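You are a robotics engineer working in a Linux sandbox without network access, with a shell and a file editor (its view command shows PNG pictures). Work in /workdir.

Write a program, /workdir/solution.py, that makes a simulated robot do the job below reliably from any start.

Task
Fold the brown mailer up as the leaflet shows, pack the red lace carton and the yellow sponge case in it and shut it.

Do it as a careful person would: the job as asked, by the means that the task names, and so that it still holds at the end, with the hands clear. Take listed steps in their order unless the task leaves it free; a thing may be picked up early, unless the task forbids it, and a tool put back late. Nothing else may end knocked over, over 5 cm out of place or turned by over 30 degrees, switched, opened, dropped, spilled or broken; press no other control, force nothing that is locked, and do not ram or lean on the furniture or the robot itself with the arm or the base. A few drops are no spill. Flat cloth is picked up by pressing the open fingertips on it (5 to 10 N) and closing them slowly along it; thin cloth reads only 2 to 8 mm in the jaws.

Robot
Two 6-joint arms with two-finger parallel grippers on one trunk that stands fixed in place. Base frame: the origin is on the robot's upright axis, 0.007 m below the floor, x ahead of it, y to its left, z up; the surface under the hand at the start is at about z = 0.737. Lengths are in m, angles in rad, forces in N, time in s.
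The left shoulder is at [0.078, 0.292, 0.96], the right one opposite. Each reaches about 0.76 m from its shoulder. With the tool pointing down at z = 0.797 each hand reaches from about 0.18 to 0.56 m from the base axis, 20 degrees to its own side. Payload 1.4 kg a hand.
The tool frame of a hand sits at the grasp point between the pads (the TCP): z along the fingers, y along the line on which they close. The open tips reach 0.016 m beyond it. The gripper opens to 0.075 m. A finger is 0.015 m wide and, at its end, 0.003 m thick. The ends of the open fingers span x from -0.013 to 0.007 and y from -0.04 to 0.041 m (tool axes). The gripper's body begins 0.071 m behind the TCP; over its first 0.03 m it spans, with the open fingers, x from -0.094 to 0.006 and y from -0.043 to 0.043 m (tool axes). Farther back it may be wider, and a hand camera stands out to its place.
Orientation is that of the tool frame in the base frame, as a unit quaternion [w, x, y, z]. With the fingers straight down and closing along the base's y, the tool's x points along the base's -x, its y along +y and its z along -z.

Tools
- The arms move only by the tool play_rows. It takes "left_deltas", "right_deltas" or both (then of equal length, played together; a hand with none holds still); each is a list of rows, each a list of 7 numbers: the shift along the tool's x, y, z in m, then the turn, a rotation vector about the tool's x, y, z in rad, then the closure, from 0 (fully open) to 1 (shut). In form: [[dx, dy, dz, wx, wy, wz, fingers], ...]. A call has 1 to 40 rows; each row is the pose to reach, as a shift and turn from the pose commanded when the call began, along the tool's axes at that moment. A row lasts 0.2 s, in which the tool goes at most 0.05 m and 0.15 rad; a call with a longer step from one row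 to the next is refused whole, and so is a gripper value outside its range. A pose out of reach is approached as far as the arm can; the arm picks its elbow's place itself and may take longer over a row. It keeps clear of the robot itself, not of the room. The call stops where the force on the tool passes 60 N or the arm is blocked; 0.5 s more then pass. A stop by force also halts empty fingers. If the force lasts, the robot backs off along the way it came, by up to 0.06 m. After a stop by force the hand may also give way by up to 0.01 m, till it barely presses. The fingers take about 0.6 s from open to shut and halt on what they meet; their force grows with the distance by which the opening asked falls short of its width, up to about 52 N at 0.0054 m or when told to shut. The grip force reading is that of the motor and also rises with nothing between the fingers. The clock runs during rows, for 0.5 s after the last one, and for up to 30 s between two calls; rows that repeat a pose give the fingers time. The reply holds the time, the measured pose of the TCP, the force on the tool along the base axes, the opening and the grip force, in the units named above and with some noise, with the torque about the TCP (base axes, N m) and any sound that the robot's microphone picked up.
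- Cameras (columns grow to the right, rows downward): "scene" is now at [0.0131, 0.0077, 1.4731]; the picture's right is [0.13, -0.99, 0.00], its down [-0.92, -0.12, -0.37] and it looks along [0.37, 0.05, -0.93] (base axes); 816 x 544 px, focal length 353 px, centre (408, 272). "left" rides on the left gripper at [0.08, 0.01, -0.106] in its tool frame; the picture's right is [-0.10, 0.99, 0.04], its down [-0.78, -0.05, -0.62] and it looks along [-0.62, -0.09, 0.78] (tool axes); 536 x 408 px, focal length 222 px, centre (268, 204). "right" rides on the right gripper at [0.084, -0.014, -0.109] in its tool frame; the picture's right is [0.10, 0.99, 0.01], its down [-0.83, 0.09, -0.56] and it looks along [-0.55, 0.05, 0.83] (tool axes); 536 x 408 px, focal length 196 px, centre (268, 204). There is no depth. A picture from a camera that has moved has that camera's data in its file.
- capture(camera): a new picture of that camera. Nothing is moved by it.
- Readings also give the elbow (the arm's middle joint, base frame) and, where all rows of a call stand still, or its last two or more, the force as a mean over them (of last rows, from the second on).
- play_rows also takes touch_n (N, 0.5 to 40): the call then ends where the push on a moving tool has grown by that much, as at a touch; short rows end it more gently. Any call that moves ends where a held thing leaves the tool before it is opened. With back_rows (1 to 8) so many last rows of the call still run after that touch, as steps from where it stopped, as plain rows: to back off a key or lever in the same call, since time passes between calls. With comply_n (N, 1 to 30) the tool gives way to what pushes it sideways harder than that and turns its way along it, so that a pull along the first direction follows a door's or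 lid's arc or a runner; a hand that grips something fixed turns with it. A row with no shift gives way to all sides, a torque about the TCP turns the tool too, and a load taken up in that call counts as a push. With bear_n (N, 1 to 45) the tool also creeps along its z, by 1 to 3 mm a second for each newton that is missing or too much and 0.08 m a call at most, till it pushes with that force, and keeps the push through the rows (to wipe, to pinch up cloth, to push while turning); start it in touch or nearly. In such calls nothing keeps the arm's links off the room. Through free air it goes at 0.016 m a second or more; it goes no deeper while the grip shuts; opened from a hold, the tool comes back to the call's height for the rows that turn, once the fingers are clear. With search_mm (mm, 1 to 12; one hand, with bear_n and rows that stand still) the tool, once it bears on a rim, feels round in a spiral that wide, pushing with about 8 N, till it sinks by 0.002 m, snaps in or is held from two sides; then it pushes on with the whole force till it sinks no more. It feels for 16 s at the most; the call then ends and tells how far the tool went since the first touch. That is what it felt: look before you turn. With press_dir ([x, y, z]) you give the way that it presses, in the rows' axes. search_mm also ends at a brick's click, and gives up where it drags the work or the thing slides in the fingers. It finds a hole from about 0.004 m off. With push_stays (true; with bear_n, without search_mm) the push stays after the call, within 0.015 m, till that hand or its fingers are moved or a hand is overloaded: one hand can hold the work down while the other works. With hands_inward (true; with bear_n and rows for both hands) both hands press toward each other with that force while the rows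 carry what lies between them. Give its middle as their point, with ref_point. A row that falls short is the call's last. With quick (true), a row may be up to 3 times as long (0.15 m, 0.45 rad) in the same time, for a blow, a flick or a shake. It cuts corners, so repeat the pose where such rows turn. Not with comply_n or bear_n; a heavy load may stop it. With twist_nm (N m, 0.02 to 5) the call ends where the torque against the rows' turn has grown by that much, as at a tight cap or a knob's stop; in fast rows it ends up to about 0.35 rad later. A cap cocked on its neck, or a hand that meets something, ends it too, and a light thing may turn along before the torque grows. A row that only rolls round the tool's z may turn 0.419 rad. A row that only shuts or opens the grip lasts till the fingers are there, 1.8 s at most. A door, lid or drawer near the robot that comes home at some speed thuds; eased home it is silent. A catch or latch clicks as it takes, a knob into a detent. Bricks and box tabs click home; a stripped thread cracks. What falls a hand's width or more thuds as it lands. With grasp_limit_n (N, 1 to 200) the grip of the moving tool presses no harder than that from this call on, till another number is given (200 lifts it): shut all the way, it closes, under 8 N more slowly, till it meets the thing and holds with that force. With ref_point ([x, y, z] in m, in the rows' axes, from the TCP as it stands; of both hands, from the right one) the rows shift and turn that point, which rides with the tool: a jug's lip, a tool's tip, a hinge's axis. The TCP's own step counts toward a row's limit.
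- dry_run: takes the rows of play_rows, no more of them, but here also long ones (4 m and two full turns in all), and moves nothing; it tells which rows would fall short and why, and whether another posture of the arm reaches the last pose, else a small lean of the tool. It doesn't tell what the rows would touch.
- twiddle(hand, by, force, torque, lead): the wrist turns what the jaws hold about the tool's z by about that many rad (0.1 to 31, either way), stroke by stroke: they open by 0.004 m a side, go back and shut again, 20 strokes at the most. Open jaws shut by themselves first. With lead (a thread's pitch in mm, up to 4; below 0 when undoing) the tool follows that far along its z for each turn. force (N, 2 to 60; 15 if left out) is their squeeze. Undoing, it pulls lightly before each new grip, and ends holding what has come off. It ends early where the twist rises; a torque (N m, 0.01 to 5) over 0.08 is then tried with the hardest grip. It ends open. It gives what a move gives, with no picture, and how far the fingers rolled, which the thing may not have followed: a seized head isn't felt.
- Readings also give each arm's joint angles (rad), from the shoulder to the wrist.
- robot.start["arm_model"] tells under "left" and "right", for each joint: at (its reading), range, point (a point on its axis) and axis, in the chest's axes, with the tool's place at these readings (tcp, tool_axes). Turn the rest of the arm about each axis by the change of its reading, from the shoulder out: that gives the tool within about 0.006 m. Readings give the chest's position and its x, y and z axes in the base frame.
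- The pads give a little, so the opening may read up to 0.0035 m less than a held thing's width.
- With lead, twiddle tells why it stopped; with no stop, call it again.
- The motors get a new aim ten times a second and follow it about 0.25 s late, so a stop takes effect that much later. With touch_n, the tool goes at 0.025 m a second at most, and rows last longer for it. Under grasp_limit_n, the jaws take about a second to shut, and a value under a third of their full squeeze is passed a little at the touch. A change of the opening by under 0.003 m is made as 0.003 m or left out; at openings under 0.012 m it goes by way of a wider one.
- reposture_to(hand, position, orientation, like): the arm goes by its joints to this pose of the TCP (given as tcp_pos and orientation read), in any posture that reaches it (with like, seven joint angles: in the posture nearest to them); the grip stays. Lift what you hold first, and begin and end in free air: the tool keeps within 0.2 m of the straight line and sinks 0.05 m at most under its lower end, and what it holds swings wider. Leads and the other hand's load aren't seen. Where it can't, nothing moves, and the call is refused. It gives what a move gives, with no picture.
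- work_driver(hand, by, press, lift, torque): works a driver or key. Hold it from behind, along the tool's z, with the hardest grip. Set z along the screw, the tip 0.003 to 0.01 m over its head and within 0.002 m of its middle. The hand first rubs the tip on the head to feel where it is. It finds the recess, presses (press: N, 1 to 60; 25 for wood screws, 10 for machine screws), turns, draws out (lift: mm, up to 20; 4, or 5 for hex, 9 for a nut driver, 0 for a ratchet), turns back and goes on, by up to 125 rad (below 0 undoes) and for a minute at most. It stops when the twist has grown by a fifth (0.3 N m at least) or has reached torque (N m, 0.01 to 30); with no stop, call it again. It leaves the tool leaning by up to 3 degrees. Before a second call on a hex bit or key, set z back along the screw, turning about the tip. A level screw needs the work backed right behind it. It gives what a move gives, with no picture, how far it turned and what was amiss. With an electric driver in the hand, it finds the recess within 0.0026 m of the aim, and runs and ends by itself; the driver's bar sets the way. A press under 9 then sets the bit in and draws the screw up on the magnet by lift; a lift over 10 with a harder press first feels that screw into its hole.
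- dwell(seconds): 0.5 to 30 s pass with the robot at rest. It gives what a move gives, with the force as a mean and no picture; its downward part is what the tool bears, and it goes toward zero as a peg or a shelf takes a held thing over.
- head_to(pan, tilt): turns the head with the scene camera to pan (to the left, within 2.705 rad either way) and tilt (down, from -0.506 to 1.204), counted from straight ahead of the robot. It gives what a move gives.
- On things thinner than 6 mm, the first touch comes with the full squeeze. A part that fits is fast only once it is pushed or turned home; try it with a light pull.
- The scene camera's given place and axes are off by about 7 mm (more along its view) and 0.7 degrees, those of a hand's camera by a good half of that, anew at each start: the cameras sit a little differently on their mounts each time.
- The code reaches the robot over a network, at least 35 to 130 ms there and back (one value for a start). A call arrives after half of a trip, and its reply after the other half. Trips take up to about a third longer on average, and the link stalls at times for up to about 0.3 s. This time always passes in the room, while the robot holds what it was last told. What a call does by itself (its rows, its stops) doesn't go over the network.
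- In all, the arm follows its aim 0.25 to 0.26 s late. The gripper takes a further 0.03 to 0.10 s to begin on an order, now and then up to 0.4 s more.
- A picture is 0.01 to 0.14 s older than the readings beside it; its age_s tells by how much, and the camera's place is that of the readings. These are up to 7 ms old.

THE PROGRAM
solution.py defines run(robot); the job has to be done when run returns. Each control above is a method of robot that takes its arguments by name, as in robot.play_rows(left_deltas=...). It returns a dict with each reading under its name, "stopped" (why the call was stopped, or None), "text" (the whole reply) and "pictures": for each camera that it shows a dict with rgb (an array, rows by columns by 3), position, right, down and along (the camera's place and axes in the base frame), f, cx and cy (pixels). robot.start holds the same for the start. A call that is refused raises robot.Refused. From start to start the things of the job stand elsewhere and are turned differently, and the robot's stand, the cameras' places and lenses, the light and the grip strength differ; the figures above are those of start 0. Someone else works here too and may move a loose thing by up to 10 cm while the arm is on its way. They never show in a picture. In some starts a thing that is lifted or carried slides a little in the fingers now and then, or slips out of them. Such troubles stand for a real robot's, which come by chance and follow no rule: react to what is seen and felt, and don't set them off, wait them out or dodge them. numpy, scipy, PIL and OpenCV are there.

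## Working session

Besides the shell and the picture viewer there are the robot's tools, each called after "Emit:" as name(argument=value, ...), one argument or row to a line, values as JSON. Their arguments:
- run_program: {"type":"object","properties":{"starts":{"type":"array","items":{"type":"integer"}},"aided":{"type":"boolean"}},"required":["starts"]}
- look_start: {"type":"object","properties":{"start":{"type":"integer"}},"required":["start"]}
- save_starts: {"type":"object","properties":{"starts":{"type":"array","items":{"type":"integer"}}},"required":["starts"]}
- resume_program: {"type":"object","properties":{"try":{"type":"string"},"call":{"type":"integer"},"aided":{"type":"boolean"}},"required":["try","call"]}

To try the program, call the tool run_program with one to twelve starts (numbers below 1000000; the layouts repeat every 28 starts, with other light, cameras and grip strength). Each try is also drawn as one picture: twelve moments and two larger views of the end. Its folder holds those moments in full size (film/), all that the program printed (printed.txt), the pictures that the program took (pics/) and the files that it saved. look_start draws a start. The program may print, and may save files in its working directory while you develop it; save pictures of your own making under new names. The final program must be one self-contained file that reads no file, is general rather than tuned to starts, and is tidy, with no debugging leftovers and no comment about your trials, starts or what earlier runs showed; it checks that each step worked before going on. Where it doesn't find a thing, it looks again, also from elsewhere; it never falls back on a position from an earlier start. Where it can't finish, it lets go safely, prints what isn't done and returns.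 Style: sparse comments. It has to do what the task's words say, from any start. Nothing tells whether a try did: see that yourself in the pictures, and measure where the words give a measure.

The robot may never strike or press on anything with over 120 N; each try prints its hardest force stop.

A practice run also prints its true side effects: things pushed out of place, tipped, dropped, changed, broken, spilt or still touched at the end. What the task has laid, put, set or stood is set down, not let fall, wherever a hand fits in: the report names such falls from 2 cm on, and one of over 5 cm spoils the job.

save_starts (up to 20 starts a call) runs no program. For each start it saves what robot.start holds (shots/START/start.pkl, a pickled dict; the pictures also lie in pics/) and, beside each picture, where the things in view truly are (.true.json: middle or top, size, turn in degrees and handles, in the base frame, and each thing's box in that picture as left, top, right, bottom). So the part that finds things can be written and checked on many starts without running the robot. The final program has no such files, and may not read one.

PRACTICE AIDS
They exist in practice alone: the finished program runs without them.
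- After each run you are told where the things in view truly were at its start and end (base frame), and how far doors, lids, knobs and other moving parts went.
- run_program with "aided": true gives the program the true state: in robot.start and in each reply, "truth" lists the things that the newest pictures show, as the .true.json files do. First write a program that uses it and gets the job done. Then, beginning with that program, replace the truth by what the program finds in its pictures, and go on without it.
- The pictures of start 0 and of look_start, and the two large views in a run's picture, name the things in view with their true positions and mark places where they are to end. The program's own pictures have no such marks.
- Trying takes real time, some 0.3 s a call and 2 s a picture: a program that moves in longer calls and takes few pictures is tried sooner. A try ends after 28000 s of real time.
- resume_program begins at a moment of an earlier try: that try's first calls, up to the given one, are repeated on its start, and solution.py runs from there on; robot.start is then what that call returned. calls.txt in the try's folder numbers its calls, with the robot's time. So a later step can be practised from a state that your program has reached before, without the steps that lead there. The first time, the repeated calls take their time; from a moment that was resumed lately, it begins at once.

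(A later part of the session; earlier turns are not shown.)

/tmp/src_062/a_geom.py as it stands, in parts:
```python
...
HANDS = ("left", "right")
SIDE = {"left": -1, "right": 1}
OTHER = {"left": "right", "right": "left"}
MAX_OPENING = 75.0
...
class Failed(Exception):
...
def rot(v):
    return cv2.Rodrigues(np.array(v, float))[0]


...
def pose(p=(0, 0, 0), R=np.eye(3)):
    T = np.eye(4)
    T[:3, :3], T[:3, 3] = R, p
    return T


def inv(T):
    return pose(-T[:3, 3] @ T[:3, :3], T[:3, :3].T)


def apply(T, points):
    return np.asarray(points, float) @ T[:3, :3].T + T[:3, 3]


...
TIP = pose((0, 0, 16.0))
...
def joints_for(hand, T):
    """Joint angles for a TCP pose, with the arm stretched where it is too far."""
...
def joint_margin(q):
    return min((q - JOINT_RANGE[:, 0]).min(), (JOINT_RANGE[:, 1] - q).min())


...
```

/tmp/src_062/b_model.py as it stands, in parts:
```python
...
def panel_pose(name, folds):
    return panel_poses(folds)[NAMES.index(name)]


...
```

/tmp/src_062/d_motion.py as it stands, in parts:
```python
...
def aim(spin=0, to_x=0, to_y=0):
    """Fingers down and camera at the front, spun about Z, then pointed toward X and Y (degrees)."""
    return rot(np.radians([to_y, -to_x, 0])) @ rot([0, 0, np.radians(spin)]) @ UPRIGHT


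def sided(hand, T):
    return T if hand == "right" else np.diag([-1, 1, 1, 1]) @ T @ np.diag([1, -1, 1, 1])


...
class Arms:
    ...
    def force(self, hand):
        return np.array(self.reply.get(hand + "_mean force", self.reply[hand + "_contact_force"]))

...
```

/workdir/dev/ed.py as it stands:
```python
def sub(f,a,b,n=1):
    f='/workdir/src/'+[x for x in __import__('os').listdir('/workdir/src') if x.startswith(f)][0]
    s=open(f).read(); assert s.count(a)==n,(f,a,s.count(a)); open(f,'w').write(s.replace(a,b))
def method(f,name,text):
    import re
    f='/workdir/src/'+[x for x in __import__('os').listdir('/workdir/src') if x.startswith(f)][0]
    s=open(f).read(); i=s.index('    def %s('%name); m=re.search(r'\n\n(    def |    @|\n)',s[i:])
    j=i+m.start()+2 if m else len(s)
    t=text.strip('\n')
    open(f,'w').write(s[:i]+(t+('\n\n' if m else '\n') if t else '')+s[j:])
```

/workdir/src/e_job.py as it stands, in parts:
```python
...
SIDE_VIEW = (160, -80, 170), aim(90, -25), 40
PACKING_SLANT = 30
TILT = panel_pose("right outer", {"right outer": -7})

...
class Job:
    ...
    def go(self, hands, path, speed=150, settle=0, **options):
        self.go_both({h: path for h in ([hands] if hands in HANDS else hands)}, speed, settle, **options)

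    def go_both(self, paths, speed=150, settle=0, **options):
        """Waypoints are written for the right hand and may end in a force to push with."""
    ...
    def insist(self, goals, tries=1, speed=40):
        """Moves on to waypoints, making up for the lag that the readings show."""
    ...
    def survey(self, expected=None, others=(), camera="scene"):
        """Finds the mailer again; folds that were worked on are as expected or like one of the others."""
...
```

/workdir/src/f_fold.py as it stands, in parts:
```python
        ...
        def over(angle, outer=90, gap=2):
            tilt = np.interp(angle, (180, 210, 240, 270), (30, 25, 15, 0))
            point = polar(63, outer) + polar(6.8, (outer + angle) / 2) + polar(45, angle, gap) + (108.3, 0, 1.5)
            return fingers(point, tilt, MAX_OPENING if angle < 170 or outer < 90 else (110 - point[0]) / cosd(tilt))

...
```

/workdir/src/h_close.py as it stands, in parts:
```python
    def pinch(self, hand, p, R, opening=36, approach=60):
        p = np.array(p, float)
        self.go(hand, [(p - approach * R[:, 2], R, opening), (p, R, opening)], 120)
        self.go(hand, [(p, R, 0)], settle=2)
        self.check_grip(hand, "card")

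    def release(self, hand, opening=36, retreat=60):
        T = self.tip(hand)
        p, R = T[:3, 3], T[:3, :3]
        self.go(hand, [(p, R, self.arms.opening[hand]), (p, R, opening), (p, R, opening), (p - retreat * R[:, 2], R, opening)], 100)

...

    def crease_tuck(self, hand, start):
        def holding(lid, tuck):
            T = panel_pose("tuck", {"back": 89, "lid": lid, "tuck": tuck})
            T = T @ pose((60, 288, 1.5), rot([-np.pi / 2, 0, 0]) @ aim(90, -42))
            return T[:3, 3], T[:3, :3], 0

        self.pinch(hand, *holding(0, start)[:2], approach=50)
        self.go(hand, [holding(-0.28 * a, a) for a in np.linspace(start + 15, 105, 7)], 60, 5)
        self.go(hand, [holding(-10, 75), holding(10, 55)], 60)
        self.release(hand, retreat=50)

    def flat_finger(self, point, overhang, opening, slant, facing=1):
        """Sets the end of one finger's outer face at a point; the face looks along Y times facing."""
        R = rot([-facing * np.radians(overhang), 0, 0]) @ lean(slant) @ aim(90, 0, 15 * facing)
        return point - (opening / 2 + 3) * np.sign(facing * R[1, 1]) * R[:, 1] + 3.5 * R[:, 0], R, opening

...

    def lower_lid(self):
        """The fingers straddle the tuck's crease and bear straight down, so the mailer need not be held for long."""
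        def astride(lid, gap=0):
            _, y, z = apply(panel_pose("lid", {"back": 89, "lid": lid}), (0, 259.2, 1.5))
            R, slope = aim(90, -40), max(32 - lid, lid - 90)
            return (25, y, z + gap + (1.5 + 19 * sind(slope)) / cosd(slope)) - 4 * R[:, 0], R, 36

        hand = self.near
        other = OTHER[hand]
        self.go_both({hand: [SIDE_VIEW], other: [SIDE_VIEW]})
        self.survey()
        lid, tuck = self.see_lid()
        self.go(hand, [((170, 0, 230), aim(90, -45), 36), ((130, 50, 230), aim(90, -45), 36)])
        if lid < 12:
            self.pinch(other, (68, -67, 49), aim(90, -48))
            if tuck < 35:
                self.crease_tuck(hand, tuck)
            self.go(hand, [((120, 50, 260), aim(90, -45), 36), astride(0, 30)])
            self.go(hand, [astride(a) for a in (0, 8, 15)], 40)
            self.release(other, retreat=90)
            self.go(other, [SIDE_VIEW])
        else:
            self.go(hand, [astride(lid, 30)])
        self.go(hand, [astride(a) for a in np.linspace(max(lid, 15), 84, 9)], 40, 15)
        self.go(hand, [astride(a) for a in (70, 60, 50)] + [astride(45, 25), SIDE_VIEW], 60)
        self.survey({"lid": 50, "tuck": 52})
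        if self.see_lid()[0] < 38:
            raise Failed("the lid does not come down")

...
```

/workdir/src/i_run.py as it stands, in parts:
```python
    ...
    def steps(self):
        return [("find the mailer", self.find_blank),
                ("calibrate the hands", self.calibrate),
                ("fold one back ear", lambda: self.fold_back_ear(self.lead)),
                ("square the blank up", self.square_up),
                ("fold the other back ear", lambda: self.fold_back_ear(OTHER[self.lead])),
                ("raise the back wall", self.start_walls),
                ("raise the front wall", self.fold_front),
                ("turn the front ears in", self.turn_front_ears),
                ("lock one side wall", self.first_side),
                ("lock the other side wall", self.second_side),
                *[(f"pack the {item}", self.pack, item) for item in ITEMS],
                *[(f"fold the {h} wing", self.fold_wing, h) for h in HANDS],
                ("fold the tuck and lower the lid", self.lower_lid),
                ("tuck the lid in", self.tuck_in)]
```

```bash
cd /workdir && cat src/z_dev.py; ls dev; cat dev/res.sh dev/build.sh dev/ed.py; cat dev/sum; cat dev/log; cat dev/geo.py
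```

```text
import pickle, time, os
np.set_printoptions(precision=1, suppress=True, linewidth=200)
DEV = dict(n=0, log=[], verbose=True, call=0, out=None)
_print = print
def print(*a, **k):
    k['file'] = DEV['out']; k['flush'] = True
    _print(*a, **k)
class Counted:
    def __init__(s, r): s.r = r; s.start = r.start; s.Refused = r.Refused
    def __getattr__(s, n):
        def f(**k):
            out = getattr(s.r, n)(**k); DEV['call'] += 1
            return out
        return f
def dev_played(arms, rows):
    r = arms.reply
    DEV['log'].append(('play', DEV['call'], {k: v for k, v in r.items() if k != 'pictures'}, dict(arms.command), dict(arms.opening), arms.world.x.copy(), arms.world.P.copy()))
    extra = [l for l in r['text'].split('\n') if not l.startswith(('left_', 'right_', 'left joints', 'right joints', 'chest', 'head', 'time_s', 'stops so far'))]
    B = inv(arms.world.box)
    s = '#%d t%.0f' % (DEV['call'], r['time_s'])
    for h in HANDS:
        p = (B @ arms.tip(h))[:3, 3]; e = p - (B @ arms.target(h))[:3, 3]
        if h in rows or np.linalg.norm(e - DEV.get('e' + h, e)) > 1.5:
            DEV['e' + h] = e
            s += ' | %s %s e%s F%s w%.0f' % (h[0].upper() if h in rows else h[0], p.round(0).astype(int).tolist(), e.round(0).astype(int).tolist(), (B[:3, :3] @ r[h + '_contact_force']).round(0).astype(int).tolist(), arms.width(h))
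    f = dev_names(r.get('truth', [])); was = DEV.setdefault('f', {})
    ch = {k: f[k] for k in CREASES if k in f and abs(f[k] - was.get(k, 0)) > 0.9}; was.update(ch)
    for t in r.get('truth', []):
        if t['name'] == 'brown mailer':
            m = (t['centre'], t['yaw'], t['tilt'])
            if m != DEV.get('m'): s += ' BOX%s %s %s' % m
            DEV['m'] = m
    if DEV['verbose'] or extra: print(s.replace(', ', ','), dev_short(ch), *extra)
def dev_names(truth):
    return {t['name'].replace('brown mailer ', '').replace(' wall', '').replace('lid wing', 'wing').replace(' flap', ''): t['now'] for t in truth if 'now' in t}
def dev_draw(world, view, im=None, k=1):
    im = view.rgb.copy() if im is None else im
    C = world.camera(view)[0]
    poses = world.box @ panel_poses(world.folds)
    pts = np.einsum('nij,nj->ni', poses[EDGE_PANEL, :3, :3], EDGE_POINT) + poses[EDGE_PANEL, :3, 3]
    vis = first_hit(poses, C[:3, 3], pts)[0] > np.linalg.norm(pts - C[:3, 3], axis=1) - 4
    uv = view.project(C, pts[vis])
    for u in uv[view.shows(uv)]: cv2.circle(im, tuple(np.round((u + .5) * k - .5).astype(int)), 0 if k == 1 else 1, (0, 255, 255), -1)
    return im
def dev_seen(world, view, uv, agree):
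    DEV['n'] += 1
    im = dev_draw(world, view)
    for u, a in zip(uv, agree): cv2.circle(im, tuple(np.round(u).astype(int)), 1, (255, 0, 255) if a else (255, 0, 0), -1)
    cv2.imwrite('seen_%02d.jpg' % DEV['n'], im[..., ::-1])
    print('  seen', DEV['n'], view.camera, agree.sum(), 'of', len(uv), world.x[world.PLACE], dev_short({k: v for k, v in world.folds.items() if abs(v) > 1}))
def dev_short(f):
    return ' '.join('%s=%.0f' % (k.replace('left ', 'L').replace('right ', 'R').replace('front ear', 'fe').replace('back ear', 'be'), v) for k, v in f.items())
def dev_truth(r):
    if 'truth' not in r: return
    f = {}
    for t in r['truth']:
        n = t['name'].replace('brown mailer ', '').replace(' wall', '').replace('lid wing', 'wing').replace(' flap', '')
        if 'now' in t: f[n] = t['now']
        if n == 'brown mailer': print('  TRUE', t['centre'], t['yaw'], 'tilt', t['tilt'], end=' ')
    print(dev_short({k: f[k] for k in CREASES if k in f and abs(f[k]) > 0.6})); DEV.setdefault('f', {}).update(f)
    return f
def dev_run(robot, resume, body):
    DEV['out'] = open('log.txt', 'w')
    robot = Counted(robot)
    if resume:
        run, call = resume; DEV['call'] = call
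        log = pickle.load(open('/workdir/runs/%s/log.pkl' % run, 'rb'))
        if run.startswith('006'): log = log[:1] + [(e[0], e[1] - 1, *e[2:]) for e in log[1:]]
        robot.start = log[0][3]
    job = Job(robot)
    if resume:
        job.world.mount, job.world.hues = log[0][1:3]
        e = [e for e in log if e[0] == 'play' and e[1] <= call][-1]
        job.arms.command, job.arms.opening, job.arms.reply = dict(e[3]), dict(e[4]), e[2]
        if e[2]['stopped'] or run.startswith('048'): job.arms.command = {h: tcp_reading(e[2], h) for h in HANDS}
        for e in log[1:]:
            if e[1] <= call and e[0] == 'play': DEV.setdefault('f', {}).update(dev_names(e[2].get('truth', [])))
        e = [e for e in log[1:] if e[1] <= call][-1]
        job.world.x, job.world.P = e[-2].copy(), e[-1].copy()
    DEV['log'].append(('head', job.world.mount, job.world.hues, robot.start))
    if resume: DEV['log'] += [e for e in log[1:] if e[1] <= call and e[0] == 'play']
    try:
        body(job)
    except Exception:
        import traceback; print(''.join(l for l in traceback.format_exc().splitlines(True) if not l.strip().startswith(('~', '^'))))
    pickle.dump(DEV['log'], open('log.pkl', 'wb'))
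def dev_tr(j, cam='scene'):
    v = j.view(cam); return v
def dev_f(j, cam):
    j.view(cam)
    r = DEV['log'][-1][3]
    return {t['name'].replace('brown mailer ', '').replace(' wall', '').replace('lid wing', 'wing').replace(' flap', ''): t['now'] for t in r['truth'] if 'now' in t}
def dev_dry(robot, deltas):
    r = robot.dry_run(**deltas)
    if r['text'] not in DEV.setdefault('dry', set()): print('DRY', {k: v for k, v in r.items() if k != 'truth'})
    DEV['dry'].add(r['text'])
def dev_look(j, h):
    a = j.tip(h); j.look(h); b = j.tip(h)
    print('   tip moved', between(a, b)[:3], np.degrees(between(a, b)[3:]), 'play', j.world.x[j.world.PLAY][:3], np.degrees(j.world.x[j.world.PLAY][3:]))
def dev_sync(j):
    """believe the true folds, then look"""
    j.view('scene'); f = dict(DEV['f'])
    for k in CREASES: j.world.expect(k, f.get(k, 0), 0.5)
    j.world.loosen(4, 1.5); j.look('scene')
base0.py
both.sh
build.sh
cl.py
e1.py
e2.py
ed.py
fake.py
fit0.py
fit_004_start1.pkl
fit_004_start13.pkl
fit_005_start13.pkl
fit_005_start21.pkl
geo.py
kin0.py
kin1.py
layouts.py
log
mos.py
pv.py
reach.py
refit.py
res.sh
show.py
side.py
sum
t1.py
t2.py
t3.py
util.py
x.py
x_dry.py
x_e.py
x_res.py
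x_tmp.py
x_tuck.py
#!/bin/bash
# res.sh "[(run,call),..]" "first,last" ["{run:{attr:val}}"]
cd /workdir; (cat dev/x_res.py; echo "RES=$1; STEPS=$2; SET=${3:-dict()}") > dev/x_tmp.py; dev/build.sh x_tmp.py
#!/bin/bash
# usage: build.sh exp.py
cd /workdir && cat src/a_geom.py src/b_model.py src/c_world.py src/d_motion.py src/e_job.py src/[f-y]_*.py src/z_dev.py dev/$1 > solution.py && python3 -m py_compile solution.py
def sub(f,a,b,n=1):
    f='/workdir/src/'+[x for x in __import__('os').listdir('/workdir/src') if x.startswith(f)][0]
    s=open(f).read(); assert s.count(a)==n,(f,a,s.count(a)); open(f,'w').write(s.replace(a,b))
def method(f,name,text):
    import re
    f='/workdir/src/'+[x for x in __import__('os').listdir('/workdir/src') if x.startswith(f)][0]
    s=open(f).read(); i=s.index('    def %s('%name); m=re.search(r'\n\n(    def |    @|\n)',s[i:])
    j=i+m.start()+2 if m else len(s)
    t=text.strip('\n')
    open(f,'w').write(s[:i]+(t+('\n\n' if m else '\n') if t else '')+s[j:])
#!/usr/bin/env python3
# sum [run] [tail]: one line a start, and the end of those that failed
import sys,glob,re
run=sys.argv[1] if len(sys.argv)>1 and sys.argv[1]!='-' else sorted(glob.glob('/workdir/runs/*'))[-1].split('/')[-1][:3]
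n=int(sys.argv[2]) if len(sys.argv)>2 else 6
for d in sorted(glob.glob('/workdir/runs/%s_*'%run),key=lambda d:int(d.split('start')[-1])):
    try: L=open(d+'/log.txt').read().split('\n')
    except OSError: continue
    st=[l for l in L if l.startswith('==')]
    print('#####',d.split('/')[-1],'DONE' if 'DONE' in L else st[-1:] ,' '.join(re.sub(r'\s+',' ',l) for l in L if re.match(r'goal|held|  MOVED',l))[:400])
    for i,l in enumerate(L):
        if l.startswith(('Traceback','RETRY')):
            for x in L[max(i-n,0):i]: print(x[:330])
            if l.startswith('RETRY'): print(l[:300])
            else: print('  ',' > '.join(re.findall(r', in (\w+)','\n'.join(L[i:]))[2:]),[x for x in L[i:] if x.strip()][-1][:200])
#!/bin/bash
d=$(ls -d /workdir/runs/${1:-*} | tail -1); echo $d; cut -c1-260 $d/log.txt
import sys,os; sys.path.insert(0,'/workdir'); sys.path.insert(0,'/workdir/dev')
from solution import *
from builtins import print
import util
from scipy.spatial import cKDTree
def xmin(d): return -np.interp(d,[0,52,60,66,87],[11,51,68,93,93])
def parts(w):
    P={}
    for s in (1,-1):
        P['f%+d'%s]=np.array([(x,s*(w/2+y),-d) for d in np.arange(0,82,3.) for x in np.linspace(4,xmin(d),int((4-xmin(d))/3)+1) for y in np.linspace(0,3+.27*d,2+int(d/15))])
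    P['body']=np.array([(x,y,-d) for d in np.arange(81,118,6.) for x in np.linspace(6,-94,21) for y in np.linspace(-43,43,18)])
    P['wrist']=np.array([(-44+33*cosd(a),33*sind(a),-d) for d in np.arange(117,215,8.) for a in range(0,360,15)])
    P['cam']=np.array([(84+x,y,-130+z) for x in (-14,-7,0,7,14) for y in np.linspace(-25,25,9) for z in (-14,-7,0,7,14)]+[(x,0,-135) for x in range(-10,80,4)])
    return P
def dist_panel(name,T,pts):
    q=apply(inv(T),pts); o=PANELS[name][3][:,:2]; a,b=o,np.roll(o,-1,0)
    t=np.clip(((q[:,None,:2]-a)*(b-a)).sum(2)/((b-a)**2).sum(1),0,1)
    d=np.linalg.norm(q[:,None,:2]-a-t[...,None]*(b-a),axis=2).min(1)*~in_polygon(PANELS[name][3],q)
    return np.hypot(d,q[:,2]-1.5)-1.5
BOX=planar(390,0,732,-90)
def check(folds,*hands,box=None,lim=10,tag=''):
    box=BOX if box is None else box
    poses=panel_poses(folds); clouds=[]; out=tag
    for h,p,R,w in hands:
        T=sided(h,pose(p,R)); P=parts(w); W={k:apply(T,v) for k,v in P.items()}; clouds.append(np.vstack(list(W.values())))
        q=joints_for(h,box@T@inv(TIP)); out+=' %s jm%.2f'%(h[0].upper(),joint_margin(q))
        if not np.isnan(q).any():
            _,pts,ax=chain(h,q); a5=ax[4]*SIDE[h]; u=ax[3]; v5=np.cross(a5,u)
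            W['motor']=apply(inv(box),[pts[4]+d*a5+33*(cosd(a)*u+sind(a)*v5) for d in range(0,101,10) for a in range(0,360,20)]); P['motor']=0*W['motor']-180
        cx,wx=apply(box@T,(84,0,-125))[0],apply(box@T,(-44,0,-182))[0]
        if cx<205: out+=' CAM%.0f'%cx
        if wx<210: out+=' WRIST%.0f'%wx
        for k,v in W.items():
            i=v[:,2].argmin()
            if v[i,2]<lim and P[k][i,2]<-3: out+=' %s/table=%.0f'%(k,v[i,2])
            for n,Tp in zip(NAMES,poses):
                d=dist_panel(n,Tp,v); i=d.argmin()
                if d[i]<lim: out+=' %s/%s=%.0f@%.0f'%(k,dev_short({n:0})[:-2],d[i],-P[k][d<max(d[i],0)+.01,2].min())
    if len(clouds)>1: out+=' hands %.0f'%cKDTree(clouds[0]).query(clouds[1])[0].min()
    print(out)
def draw(folds,*hands,k=.8):
    poses=panel_poses(folds); ims=[]
    for ax,lo,hi in (((0,2),(-260,-10),(260,290)),((1,2),(-220,-10),(230,290)),((0,1),(-260,-170),(260,130))):
        im=np.full((int((hi[1]-lo[1])*k),int((hi[0]-lo[0])*k),3),255,np.uint8)
        px=lambda v:np.round(np.c_[(v[:,ax[0]]-lo[0])*k,(hi[1]-v[:,ax[1]])*k]).astype(np.int32)
        for (h,p,R,w),c in zip(hands,((120,120,255),(60,190,60))):
            for v in parts(w).values():
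                for u in px(apply(sided(h,pose(p,R)),v)): cv2.circle(im,tuple(u),0,c,-1)
        for n,T in zip(NAMES,poses): cv2.polylines(im,[px(apply(T,PANELS[n][3]))],True,(170,60,0),1)
        ims.append(im)
    return np.hstack(ims)
def F(**k):
    f={}
    for a,v in k.items():
        n={'fe':'front ear','be':'back ear'}
        if a[0] in 'LRB':
            for h in HANDS:
                if a[0] in (h[0].upper(),'B'):
                    if a[1:]=='side':
                        for m,x in zip(('outer','top','inner'),v): f[h+' '+m]=x
                    else: f[h+' '+n.get(a[1:],a[1:])]=v
        else: f[a]=v
    return f
def on(name,folds,p,R):
    T=panel_poses(folds)[NAMES.index(name)]@pose(p,R); return T[:3,3],T[:3,:3]
def cloud(h,T,w=0):
    W={k:apply(T@TIP,v) for k,v in parts(w).items()}; q=joints_for(h,T)
    _,pts,ax=chain(h,q); a5=ax[4]*SIDE[h]; u=ax[3]; v5=np.cross(a5,u)
    W['motor']=np.array([pts[4]+d*a5+33*(cosd(a)*u+sind(a)*v5) for d in range(0,101,10) for a in range(0,360,20)])
    return W
```

```bash
cd /workdir && cat dev/x.py dev/x_res.py; awk '/== 14/,0' runs/065_start5/log.txt | cut -c1-220 | head -60
```

```text
def body(j,first=0,last=99):
    for k,(name,f,*a) in list(enumerate(j.steps()))[first:last+1]:
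        print('==',k,name,'after call',DEV['call']); DEV['step']=k
        if not j.attempt(f,*a): print('GAVE UP'); return
    j.park(*HANDS); j.view('scene'); print('DONE')
def run(robot): dev_run(robot, None, body)
def body(j,first=0,last=99):
    for k,(name,f,*a) in list(enumerate(j.steps()))[first:last+1]:
        print('==',k,name,'after call',DEV['call']); DEV['step']=k
        if not j.attempt(f,*a): print('GAVE UP'); return
    j.park(*HANDS); j.view('scene'); print('DONE')
def run(robot):
    import glob
    t=robot.start['time_s']
    for r,c in RES:
        e=[e for e in pickle.load(open('/workdir/runs/%s/log.pkl'%r,'rb')) if e[0]=='play' and e[1]<=c][-1]
        if np.allclose(e[2]['left_tcp_pos']+e[2]['right_tcp_pos'],robot.start['left_tcp_pos']+robot.start['right_tcp_pos'],atol=0.002): break
    else: raise SystemExit('no match')
    def b(j):
        for k,v in SET.get(r,{}).items(): setattr(j,k,v)
        body(j,*STEPS)
    dev_run(robot,(r,c),b)
== 14 fold the tuck and lower the lid after call 244
#245 t507 | R [129,50,230] e[-1,0,0] F[-1,-7,-3] w0 
#246 t510 | L [-70,-70,48] e[-2,-3,-1] F[-3,-3,2] w36 
#247 t511 | L [-69,-69,48] e[-1,-2,-1] F[-2,-2,1] w2 
#248 t513 | R [60,71,223] e[0,1,0] F[0,7,1] w36 
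#249 t515 | R [61,71,222] e[1,1,-1] F[0,1,0] w2 lid=-2 tuck=2
#250 t519 | l [-69,-64,48] e[-1,3,-1] F[-1,0,2] w2 | R [56,105,191] e[-4,0,7] F[2,-2,4] w2 BOX[0.385,-0.064,0.728] -89.0 0 back=85 lid=-18 tuck=99
#251 t522 | l [-70,-67,47] e[-2,0,-2] F[-3,1,5] w2 | R [60,25,209] e[0,3,4] F[1,5,0] w2 BOX[0.381,-0.065,0.728] -91.0 1 front=90 back=91 lid=5 tuck=59
#252 t524 | R [94,-7,226] e[1,2,1] F[-2,2,-1] w36 BOX[0.381,-0.065,0.727] -90.0 0 lid=-1 tuck=52
#253 t527 | R [28,68,233] e[0,-1,0] F[1,-8,-3] w0 BOX[0.38,-0.065,0.727] -90.0 0 
#254 t530 | R [29,16,200] e[-2,7,2] F[2,5,4] w0 lid=16 tuck=54
#255 t533 | L [-136,-69,105] e[0,-1,-3] F[1,2,0] w36 
#256 t534 | L [-169,-33,149] e[1,-3,-1] F[1,-3,-1] w0 
#257 t537 | R [30,-56,138] e[-1,0,1] F[0,3,2] w0 lid=56 tuck=60
#258 t539 | L [-49,28,139] e[-1,0,0] F[-3,-7,-1] w0 
#259 t541 | L [-48,3,109] e[2,5,1] F[0,2,2] w0 tuck=55
#260 t543 | R [159,-80,170] e[-1,0,0] F[-1,1,-2] w40 tuck=52
#261 t548 | L [-48,-8,79] e[3,6,4] F[-1,2,3] w0 lid=81
#262 t552 | L [-159,59,169] e[1,-1,-1] F[0,-6,-2] w0 lid=48
  TRUE [0.38, -0.065, 0.727] -90.0 tilt 0 front=90 lid=48 tuck=52 Lwing=89 Ltop=89 Linner=90 Rwing=91 Router=90 Rtop=91
  seen 40 scene 294 of 379 [392.3 -63.4 723.6 -90.4] front=90 back=92 lid=47 tuck=52 Lfe=84 Lbe=85 Lwing=84 Louter=90 Ltop=88 Linner=90 Rfe=90 Rbe=90 Rwing=93 Router=90 Rtop=88 Rinner=90
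  TRUE [0.38, -0.065, 0.727] -90.0 tilt 0 front=90 lid=48 tuck=52 Lwing=89 Ltop=89 Linner=90 Rwing=91 Router=90 Rtop=91
  seen 41 right 242 of 368 [389.2 -59.8 723.6 -90. ] front=89 back=90 lid=49 tuck=52 Lfe=85 Lbe=85 Lwing=84 Louter=90 Ltop=88 Linner=90 Rfe=91 Rbe=90 Rwing=93 Router=89 Rtop=88 Rinner=90
== 15 tuck the lid in after call 264
#265 t555 | L [-159,-80,168] e[1,0,-2] F[1,2,0] w40 | R [159,61,167] e[-1,1,-3] F[-1,-6,0] w0 
#266 t558 | L [-12,-49,168] e[0,-1,-1] F[-1,-1,1] w60 | R [-20,70,40] e[-1,-1,-2] F[-1,9,-4] w0 
#267 t560 | L [-11,-59,126] e[0,-1,0] F[-1,0,3] w60 lid=58 tuck=55
#268 t561 | L [-12,-52,118] e[0,-5,-3] F[-3,-4,1] w60 | R [-19,70,42] e[-1,1,-2] F[-1,5,-1] w0 BOX[0.381,-0.065,0.727] -90.0 0 tuck=64
#269 t562 | L [-12,-46,114] e[0,-9,-4] F[-3,-5,1] w60 | R [-19,70,42] e[-1,3,-1] F[-1,6,-2] w0 BOX[0.381,-0.065,0.727] -91.0 0 tuck=75
#270 t563 | L [-12,-37,110] e[-1,-13,-5] F[-3,-6,0] w60 | R [-19,70,42] e[-2,6,-1] F[-2,6,0] w0 BOX[0.382,-0.065,0.727] -91.0 0 lid=57 tuck=87
#271 t564 | L [-12,-26,108] e[-1,-16,-6] F[-4,-10,2] w60 | R [-20,70,43] e[-3,10,0] F[0,7,0] w0 lid=55 tuck=101
#272 t565 | L [-12,-24,108] e[-2,-17,-7] F[-4,-8,1] w60 | R [-20,70,43] e[-4,14,1] F[-2,9,0] w0 tuck=104
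#273 t566 | L [-12,-23,109] e[-2,-17,-7] F[-2,-5,2] w60 | R [-20,70,43] e[-5,18,3] F[-2,8,3] w0 lid=54 tuck=105
#274 t567 | L [-12,-21,95] e[-2,-12,-4] F[-3,-5,2] w60 | R [-20,70,43] e[-6,22,4] F[-1,9,3] w0 lid=60 tuck=113
#275 t569 | L [-12,-23,85] e[-2,-6,-1] F[-3,-3,7] w60 | R [-20,69,43] e[-7,25,5] F[-1,10,4] w0 BOX[0.381,-0.065,0.727] -91.0 0 lid=66 tuck=115
  TRUE [0.381, -0.065, 0.727] -91.0 tilt 0 front=90 lid=66 tuck=115 Lfe=90 Lwing=89 Louter=90 Ltop=89 Linner=90 Rwing=91 Router=90 Rtop=91
#277 t571 | L [-12,-26,87] e[7,6,6] F[-3,-5,5] w60 | R [-19,69,43] e[0,1,1] F[1,-7,2] w0 lid=69 tuck=111
#278 t572 | L [-11,-33,79] e[8,9,7] F[-1,2,5] w75 | R [-9,84,43] e[0,0,1] F[0,-6,0] w0 lid=74 tuck=101
  TRUE [0.381, -0.065, 0.727] -91.0 tilt 0 front=90 back=91 lid=74 tuck=101 Lfe=90 Lwing=89 Louter=90 Ltop=89 Linner=90 Rwing=91 Router=90 Rtop=91
#280 t575 | R [158,60,169] e[-2,0,-1] F[0,-3,0] w0 
#281 t580 | L [-12,-35,60] e[13,13,9] F[1,0,7] w75 lid=91 tuck=89
#282 t585 | L [-159,-81,169] e[1,-1,-1] F[2,2,-2] w40 | R [159,-78,170] e[-1,2,0] F[0,1,0] w40 BOX[0.38,-0.064,0.727] -91.0 0 
  TRUE [0.38, -0.064, 0.727] -91.0 tilt 0 front=89 back=91 lid=91 tuck=89 Lfe=90 Lwing=89 Louter=90 Ltop=89 Linner=90 Rwing=91 Router=90 Rtop=91 Rinner=88
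  seen 42 scene 353 of 383 [392.4 -61.5 723.6 -91.1] front=89 back=92 lid=89 tuck=87 Lfe=85 Lbe=84 Lwing=84 Louter=90 Ltop=87 Linner=90 Rfe=91 Rbe=90 Rwing=93 Router=89 Rtop=88 Rinner=90
front=89 back=91 lid=91 tuck=89 Lfe=90 Lwing=89 Louter=90 Ltop=89 Linner=90 Rwing=91 Router=90 Rtop=91 Rinner=88
  seen 43 right 335 of 422 [391.1 -60.6 723.7 -91.5] front=91 back=92 lid=88 tuck=88 Lfe=85 Lbe=84 Lwing=84 Louter=89 Ltop=85 Linner=91 Rfe=91 Rbe=90 Rwing=93 Router=89 Rtop=88 Rinner=90
#285 t589 | L [-459,-103,208] e[-1,0,1] F[-1,4,1] w0 | R [342,-80,206] e[1,2,0] F[0,-3,0] w0 
front=89 back=91 lid=91 tuck=89 Lfe=90 Lwing=89 Louter=90 Ltop=89 Linner=90 Rwing=91 Router=90 Rtop=91 Rinner=88
DONE
```

```bash
cd /workdir && awk '/== 14/,0' runs/068_start0/log.txt | cut -c1-220 | head -50
```

```text
== 14 fold the tuck and lower the lid after call 242
#243 t496 | L [-159,-80,170] e[1,0,0] F[-1,-1,-3] w40 | R [159,-81,169] e[-1,-1,-1] F[-1,3,1] w40 
  TRUE [0.404, 0.016, 0.739] -89.0 tilt 0 front=89 lid=1 Lwing=89 Louter=90 Ltop=92 Linner=88 Rbe=90 Rwing=87 Router=90 Rtop=91 Rinner=89
  seen 10 scene 240 of 316 [401.4  15.3 738.7 -89.1] front=90 back=92 tuck=-1 Lfe=90 Lbe=90 Lwing=87 Louter=90 Ltop=87 Linner=90 Rfe=90 Rbe=90 Rwing=89 Router=89 Rtop=86 Rinner=90
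  TRUE [0.404, 0.016, 0.739] -89.0 tilt 0 front=89 lid=1 Lwing=89 Louter=90 Ltop=92 Linner=88 Rfe=90 Rwing=87 Router=90 Rtop=91 Rinner=89
  seen 11 left 205 of 392 [400.1  16.9 738.9 -88.7] front=91 back=90 tuck=-1 Lfe=90 Lbe=90 Lwing=86 Louter=89 Ltop=87 Linner=90 Rfe=90 Rbe=90 Rwing=89 Router=88 Rtop=85 Rinner=90
#246 t499 | L [-129,49,230] e[1,-1,0] F[0,-6,-1] w36 
#247 t501 | R [68,-69,49] e[0,-2,0] F[1,-1,2] w37 
#248 t503 | R [68,-69,48] e[0,-2,-1] F[0,0,0] w2 BOX[0.403,0.016,0.739] -89.0 0 
#249 t505 | L [-59,70,223] e[1,-1,0] F[2,4,2] w36 
#250 t506 | L [-59,70,222] e[1,-1,-1] F[-1,0,0] w2 lid=-1 tuck=-1
#251 t511 | L [-57,106,190] e[3,0,6] F[-2,-2,5] w2 | r [67,-64,49] e[-1,3,0] F[1,1,0] w2 BOX[0.41,0.014,0.739] -90.0 0 back=85 lid=-19 tuck=100
#252 t513 | L [-59,23,207] e[1,2,2] F[1,4,0] w2 | r [68,-68,48] e[0,-1,-1] F[0,1,0] w2 BOX[0.403,0.016,0.739] -89.0 1 front=91 back=91 lid=4 tuck=58
#253 t515 | L [-92,-11,223] e[1,0,0] F[2,3,-1] w36 BOX[0.403,0.016,0.739] -89.0 0 lid=-1 tuck=52
#254 t519 | L [-21,69,241] e[1,-1,1] F[-3,-10,-4] w36 
#255 t521 | L [-18,40,203] e[4,4,3] F[1,7,4] w36 lid=12 tuck=53
#256 t524 | R [135,-69,106] e[0,-1,-2] F[0,0,-3] w35 BOX[0.38,0.016,0.739] -85.0 0 lid=6
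#257 t526 | R [160,-81,168] e[0,-1,-2] F[0,-1,-2] w38 
#258 t534 | L [-18,-61,86] e[4,1,4] F[0,1,3] w36 BOX[0.388,0.021,0.739] -87.0 0 lid=82 tuck=52 Rwing=89
#259 t540 | L [-158,-80,170] e[2,0,0] F[2,4,1] w39 lid=49
  TRUE [0.388, 0.021, 0.739] -87.0 tilt 0 front=90 lid=49 tuck=52 Lwing=89 Louter=90 Ltop=92 Linner=88 Rfe=90 Rwing=88 Router=90 Rtop=91 Rinner=89
  MOVED 0.935104489326477 [-20   4   0   3]
  seen 12 scene 327 of 361 [384.8  20.9 738.9 -87.3] front=92 back=93 lid=43 tuck=51 Lfe=90 Lbe=90 Lwing=85 Louter=90 Ltop=87 Linner=90 Rfe=90 Rbe=90 Rwing=89 Router=89 Rtop=85 Rinner=90
  TRUE [0.388, 0.021, 0.739] -87.0 tilt 0 front=90 back=91 lid=49 tuck=52 Lwing=89 Louter=90 Ltop=92 Linner=88 Rwing=88 Router=90 Rtop=91 Rinner=89
  seen 13 left 215 of 298 [385.4  21.8 738.8 -86.3] front=89 back=93 lid=47 tuck=52 Lfe=90 Lbe=90 Lwing=85 Louter=89 Ltop=87 Linner=90 Rfe=90 Rbe=90 Rwing=89 Router=88 Rtop=85 Rinner=90
== 15 tuck the lid in after call 261
#262 t542 | L [-161,60,170] e[-1,0,0] F[0,-3,1] w0 | R [160,-81,169] e[0,-1,-1] F[2,-3,-1] w38 
#263 t545 | L [19,70,41] e[1,-1,0] F[2,7,-2] w0 | R [11,-46,173] e[-1,-1,0] F[-1,0,1] w60 
#264 t547 | R [11,-56,131] e[-1,-1,1] F[0,0,2] w60 BOX[0.389,0.02,0.739] -87.0 0 lid=58
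#265 t548 | L [20,70,42] e[1,0,0] F[1,5,0] w0 | R [13,-53,120] e[1,-6,-2] F[2,-4,0] w60 BOX[0.39,0.02,0.739] -86.0 0 lid=61 tuck=58
#266 t549 | L [20,71,42] e[3,3,0] F[2,5,0] w0 | R [11,-44,116] e[0,-9,-4] F[2,-5,0] w60 BOX[0.391,0.02,0.739] -86.0 0 tuck=68
#267 t550 | L [19,70,42] e[2,7,1] F[2,9,-1] w0 | R [11,-34,111] e[0,-11,-5] F[2,-7,2] w61 BOX[0.391,0.021,0.739] -85.0 0 lid=70 tuck=64
#268 t551 | L [19,69,41] e[2,10,0] F[1,7,-1] w0 | R [12,-28,108] e[0,-16,-5] F[1,-6,1] w61 BOX[0.391,0.021,0.739] -84.0 0 lid=74 tuck=52
#269 t552 | L [19,69,42] e[2,13,0] F[1,9,0] w0 | R [12,-27,108] e[0,-20,-6] F[2,-9,2] w61 BOX[0.391,0.02,0.739] -84.0 0 
#270 t553 | L [19,69,42] e[2,16,0] F[0,9,1] w0 | R [12,-26,108] e[0,-23,-8] F[2,-8,2] w61 BOX[0.391,0.02,0.739] -83.0 0 
#271 t554 | L [19,68,42] e[2,19,0] F[-1,9,-1] w0 | R [13,-29,91] e[2,-26,-9] F[3,-8,2] w61 BOX[0.391,0.019,0.739] -83.0 0 lid=81
#272 t555 | L [19,68,42] e[3,21,1] F[0,10,0] w0 | R [13,-31,81] e[3,-27,-10] F[2,-6,3] w61 lid=85 Rwing=89
  TRUE [0.391, 0.019, 0.739] -83.0 tilt 0 front=90 back=91 lid=85 tuck=52 Lwing=89 Louter=90 Ltop=92 Linner=88 Rwing=89 Router=90 Rtop=91 Rinner=89
#274 t557 | L [18,68,41] e[-1,-1,-1] F[-1,-4,1] w0 | R [13,-36,77] e[-5,4,4] F[1,-2,2] w67 BOX[0.387,0.019,0.739] -84.0 0 lid=86 tuck=49
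#275 t559 | L [9,84,41] e[0,0,0] F[-1,-6,2] w0 | R [12,-39,75] e[-6,6,6] F[0,2,8] w73 BOX[0.383,0.018,0.739] -85.0 0 tuck=44
  TRUE [0.383, 0.018, 0.739] -85.0 tilt 0 front=91 back=91 lid=87 tuck=44 Lwing=89 Louter=90 Ltop=92 Linner=88 Rwing=89 Router=90 Rtop=91 Rinner=89
#277 t562 | L [-159,60,169] e[1,0,-1] F[0,5,0] w0 
#278 t566 | R [9,-40,65] e[-15,13,14] F[3,-2,19] w74 BOX[0.391,0.025,0.739] -84.0 0 tuck=45
#279 t571 | L [-159,-80,170] e[1,0,0] F[1,2,1] w40 | R [159,-82,169] e[-1,-2,-1] F[-2,5,-1] w40 BOX[0.392,0.018,0.739] -84.0 0 lid=56
  TRUE [0.392, 0.018, 0.739] -84.0 tilt 0 front=91 back=91 lid=56 tuck=46 Lwing=89 Louter=90 Ltop=92 Rwing=88 Router=90 Rtop=91 Rinner=89
  seen 14 scene 341 of 376 [389.7  18.  738.8 -84.1] front=90 back=93 lid=89 tuck=88 Lfe=86 Lbe=85 Lwing=85 Louter=90 Ltop=86 Linner=90 Rfe=90 Rbe=90 Rwing=89 Router=89 Rtop=84 Rinner=90
  TRUE [0.392, 0.018, 0.739] -84.0 tilt 0 front=91 back=91 lid=56 tuck=46 Lwing=89 Louter=90 Ltop=92 Rwing=88 Router=90 Rtop=91 Rinner=89
  seen 15 left 239 of 344 [388.8  17.8 738.8 -83.1] front=90 back=93 lid=54 tuck=47 Lfe=84 Lbe=85 Lwing=85 Louter=90 Ltop=86 Linner=90 Rfe=90 Rbe=90 Rwing=89 Router=89 Rtop=84 Rinner=91
RETRY the lid does not stay shut
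#282 t572 | L [-168,-74,170] e[0,0,0] F[1,1,0] w40 | R [150,-95,169] e[0,-1,-1] F[1,-4,-2] w40 
```

```bash
cd /workdir && rm -rf /tmp/src_068 && cp -r src /tmp/src_068 && cat > /tmp/e.py <<'EOF'
import sys; sys.path.insert(0,'/workdir/dev')
from ed import *
method('h','crease_tuck','')
method('h','lower_lid','''
    def handier(self, p, R, *_):
        """The hand that reaches a waypoint with more to spare."""
        return max(HANDS, key=lambda h: joint_margin(joints_for(h, self.world.box @ sided(h, pose(p, R)) @ inv(TIP))))

    def fold_tuck(self):
        def holding(lid, tuck):
            T = panel_pose("tuck", {"back": 89, "lid": lid, "tuck": tuck})
            T = T @ pose((60, 288, 1.5), rot([-np.pi / 2, 0, 0]) @ aim(90, -42))
            return T[:3, 3], T[:3, :3], 0

        lid, tuck = self.see_lid()
        hand = self.handier(*holding(-29, 105))
        self.go(hand, [((170, 0, 230), aim(90, -45), 36), ((130, 50, 230), aim(90, -45), 36)])
        self.pinch(OTHER[hand], *FRONT_RIM)
        self.pinch(hand, *holding(lid, tuck)[:2], approach=50)
        self.go(hand, [holding(-0.28 * a, a) for a in np.linspace(tuck + 15, 105, 7)], 60, 5)
        self.go(hand, [holding(-10, 75), holding(10, 55)], 60)
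        self.release(hand, retreat=50)
        self.release(OTHER[hand], retreat=90)
        self.go(hand, [((170, -20, 240), aim(90, -45), 36)])
        if self.see_lid(tuck=52)[1] < 35:
            raise Failed("the tuck took no set")
''')
method('h','see_lid','''
    def see_lid(self, hands=HANDS, **expected):
        """The angles of lid and tuck, as the hands' cameras see them from the side."""
        self.go(hands, [SIDE_VIEW])
        self.survey(expected)
        others = [{"lid": a, "tuck": t} for a in range(90, -1, -10) for t in (90, 55, 40, 70, 20, 0)]
        for hand in hands:
            folds = self.survey({name: self.world.folds[name] for name in ("lid", "tuck")}, others, hand)
        return folds["lid"], folds["tuck"]
''')
method('h','tuck_in','''
    def shut_lid(self, bend=112):
        """One pad bends the tuck and takes it down behind the front wall, where the other finger takes the lid over."""
        def fingers(panel, point, lid, finger, opening=60, to_y=17, tuck=0):
            R = rot([np.radians(to_y), 0, 0]) @ aim(90, -35)
            point = apply(panel_pose(panel, {"back": 90, "lid": lid, "tuck": tuck}), point)
            return point - finger * opening / 2 * R[:, 1] - 4 * R[:, 0], R, opening

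        def bending(lid, tuck, gap=0):
            return fingers("tuck", (15, 298, -gap), lid, 1, tuck=tuck)

        def lowering(angle):
            return bending(angle, tuck + np.interp(angle - lid, (0, 15, 60), (0, 5, 15)))

        def closing(lid, push=6, gap=0, opening=MAX_OPENING):
            return (*fingers("lid", (15, 197.5, -gap), lid, -1, opening, 6),
                    (0, 0, -push), (0, -SIDE[hand] * opening / 2, 0))

        def stop(x, y, z=45):
            return self.flat_finger((x, y, z), 0, 0, 58, -1)

        lid, tuck = self.see_lid()
        back, aside = self.handier(*stop(-10, 81)), ((160, 60, 170), aim(90, -45), 0)
        hand = OTHER[back]
        p, R, opening = bending(lid, tuck, 25)
        self.go(hand, [(p + (130, 0, 20), R, opening), (p, R, opening)])
        if lid < 12:
            self.pinch(back, *FRONT_RIM)
            self.go(hand, [lowering(lid), lowering(16)], 40)
            self.release(back, retreat=90)
            self.go(back, [SIDE_VIEW])
        self.go(hand, [lowering(a) for a in np.linspace(max(lid, 16), 58, 6)], 50)
        self.go(back, [aside, stop(40, 85, 100), stop(-10, 81), stop(-20, 68)], 100)
        for share in (0.4, 0.6, 0.8, 1, 1, 1):
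            self.insist({back: stop(-20, 66 - 3 * share), hand: bending(60 - 3 * share, tuck + share * (bend - tuck))})
        for angle in (65, 70):
            self.insist({back: stop(-20, 63), hand: bending(angle, bend - (angle - 65) / 2)})
            if self.arms.force(hand)[2] > 17:
                raise Failed("the tuck stands on the front wall")
        self.go_both({back: [stop(-20, 66)], hand: [closing(77, opening=68)]}, 30)
        self.go_both({back: [stop(-10, 81)], hand: [closing(80)]}, 30)
        self.go(back, [stop(40, 85, 100), aside], 100)
        if self.see_lid([back], lid=76, tuck=98)[1] < 80:
            raise Failed("the tuck is not inside the front wall")
        self.go(hand, [closing(a, 11) for a in (82, 87, 91)], 30, 15)
        self.go(hand, [closing(90, 0, 40)], 80)
        if self.see_lid(lid=90, tuck=90)[0] < 86:
            raise Failed("the lid does not stay shut")
''')
sub('e','PACKING_SLANT = 30\n','FRONT_RIM = (68, -67, 49), aim(90, -48)\nPACKING_SLANT = 30\n')
sub('i','''("fold the tuck and lower the lid", self.lower_lid),
                ("tuck the lid in", self.tuck_in)]''','''("fold the tuck", self.fold_tuck),
                ("shut the lid", self.shut_lid)]''')
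EOF
python3 /tmp/e.py && dev/res.sh "[('068_start0',242),('065_start23',249),('065_start22',240),('065_start4',253),('065_start5',244)]" 14,15 && echo ok
```

```text
ok
```

Emit:
resume_program(
  try="068_start0",
  call=242,
  aided=true,
)

```text
start 0: the program ran to its end; ended at 598 s after 61 calls; force stops 0; side effects: none; picture: runs/069_start0/film.png
truly, at the start (base frame, m): brown mailer middle [0.301, 0.052, 0.739], turned -75.0 degrees; red lace carton middle [0.296, 0.432, 0.746], turned -166.0 degrees; brown mailer inside top [0.305, 0.053, 0.74], turned -75.0 degrees; yellow sponge case middle [0.341, -0.282, 0.746], turned 173.0 degrees; brown mailer right outer wall middle [0.338, -0.083, 0.739], turned to 0.0 degrees (shut 90.0, open 0.0); brown mailer right wall top middle [0.347, -0.117, 0.739], turned to 0.0 degrees (shut 90.0, open 0.0); brown mailer right inner wall middle [0.356, -0.15, 0.739], turned to 0.0 degrees (shut 90.0, open 0.0); brown mailer right front ear middle [0.243, -0.104, 0.739], turned to -0.0 degrees (shut 90.0, open 0.0); brown mailer right back ear middle [0.43, -0.053, 0.739], turned to 0.0 degrees (shut 90.0, open 0.0); brown mailer front wall middle [0.207, 0.026, 0.739], turned to 0.0 degrees (shut 90.0, open 0.0); brown mailer left outer wall middle [0.264, 0.187, 0.739], turned to 0.0 degrees (shut 90.0, open 0.0); brown mailer back wall middle [0.396, 0.078, 0.739], turned to -0.0 degrees (shut 90.0, open 0.0); brown mailer left wall top middle [0.255, 0.22, 0.739], turned to 0.0 degrees (shut 90.0, open 0.0); brown mailer left back ear middle [0.358, 0.207, 0.739], turned to 0.0 degrees (shut 90.0, open 0.0); brown mailer left inner wall middle [0.246, 0.253, 0.739], turned to 0.0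 degrees (shut 90.0, open 0.0); brown mailer left front ear middle [0.172, 0.156, 0.739], turned to -0.0 degrees (shut 90.0, open 0.0)
truly, at the end (base frame, m): brown mailer middle [0.388, 0.012, 0.739], turned -90.0 degrees; red lace carton middle [0.397, 0.052, 0.749], turned -179.0 degrees; brown mailer inside top [0.392, 0.012, 0.74], turned -90.0 degrees; yellow sponge case middle [0.405, -0.026, 0.749], turned -180.0 degrees; brown mailer right wall top middle [0.389, -0.093, 0.802], turned to 90.7 degrees (shut 90.0, open 0.0); brown mailer right lid wing middle [0.431, -0.086, 0.868], turned to 87.2 degrees (shut 90.0, open 0.0); brown mailer left wall top middle [0.388, 0.117, 0.802], turned to 91.5 degrees (shut 90.0, open 0.0); brown mailer left lid wing middle [0.43, 0.11, 0.868], turned to 88.5 degrees (shut 90.0, open 0.0); brown mailer right outer wall middle [0.389, -0.097, 0.771], turned to 89.6 degrees (shut 90.0, open 0.0); brown mailer left outer wall middle [0.388, 0.12, 0.771], turned to 89.6 degrees (shut 90.0, open 0.0); brown mailer right inner wall middle [0.389, -0.09, 0.771], turned to 88.7 degrees (shut 90.0, open 0.0); brown mailer left inner wall middle [0.388, 0.113, 0.771], turned to 87.9 degrees (shut 90.0, open 0.0); brown mailer lid middle [0.454, 0.012, 0.867], turned to -0.6 degrees (shut 90.0, open 0.0); brown mailer tuck flap middle [0.432, 0.012, 0.949], turned to 51.7 degrees (shut 90.0, open 0.0); brown mailer front wall middle [0.322, 0.012, 0.77], turned to 90.1 degrees (shut 90.0, open 0.0); brown mailer back wall middle [0.455, 0.012, 0.77], turned to 90.5 degrees (shut 90.0, open 0.0)
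truly, parts that move: brown mailer right outer wall turns from 90 (shut) to 0 (open) degrees: 0 at the start, 0 to 89.6 on the way, 89.6 at the end; brown mailer right wall top turns from 90 (shut) to 0 (open) degrees: 0 at the start, 0 to 90.7 on the way, 90.7 at the end; brown mailer right inner wall turns from 90 (shut) to 0 (open) degrees: 0 at the start, 0 to 88.7 on the way, 88.7 at the end; brown mailer right front ear turns from 90 (shut) to 0 (open) degrees: -0 at the start, -0 to 89.6 on the way, 89.6 at the end; brown mailer right back ear turns from 90 (shut) to 0 (open) degrees: 0 at the start, 0 to 0 on the way, 0 at the end; brown mailer front wall turns from 90 (shut) to 0 (open) degrees: 0 at the start, 0 to 90.3 on the way, 90.1 at the end; brown mailer left outer wall turns from 90 (shut) to 0 (open) degrees: 0 at the start, 0 to 89.6 on the way, 89.6 at the end; brown mailer back wall turns from 90 (shut) to 0 (open) degrees: -0 at the start, -0 to 91.2 on the way, 90.5 at the end
```

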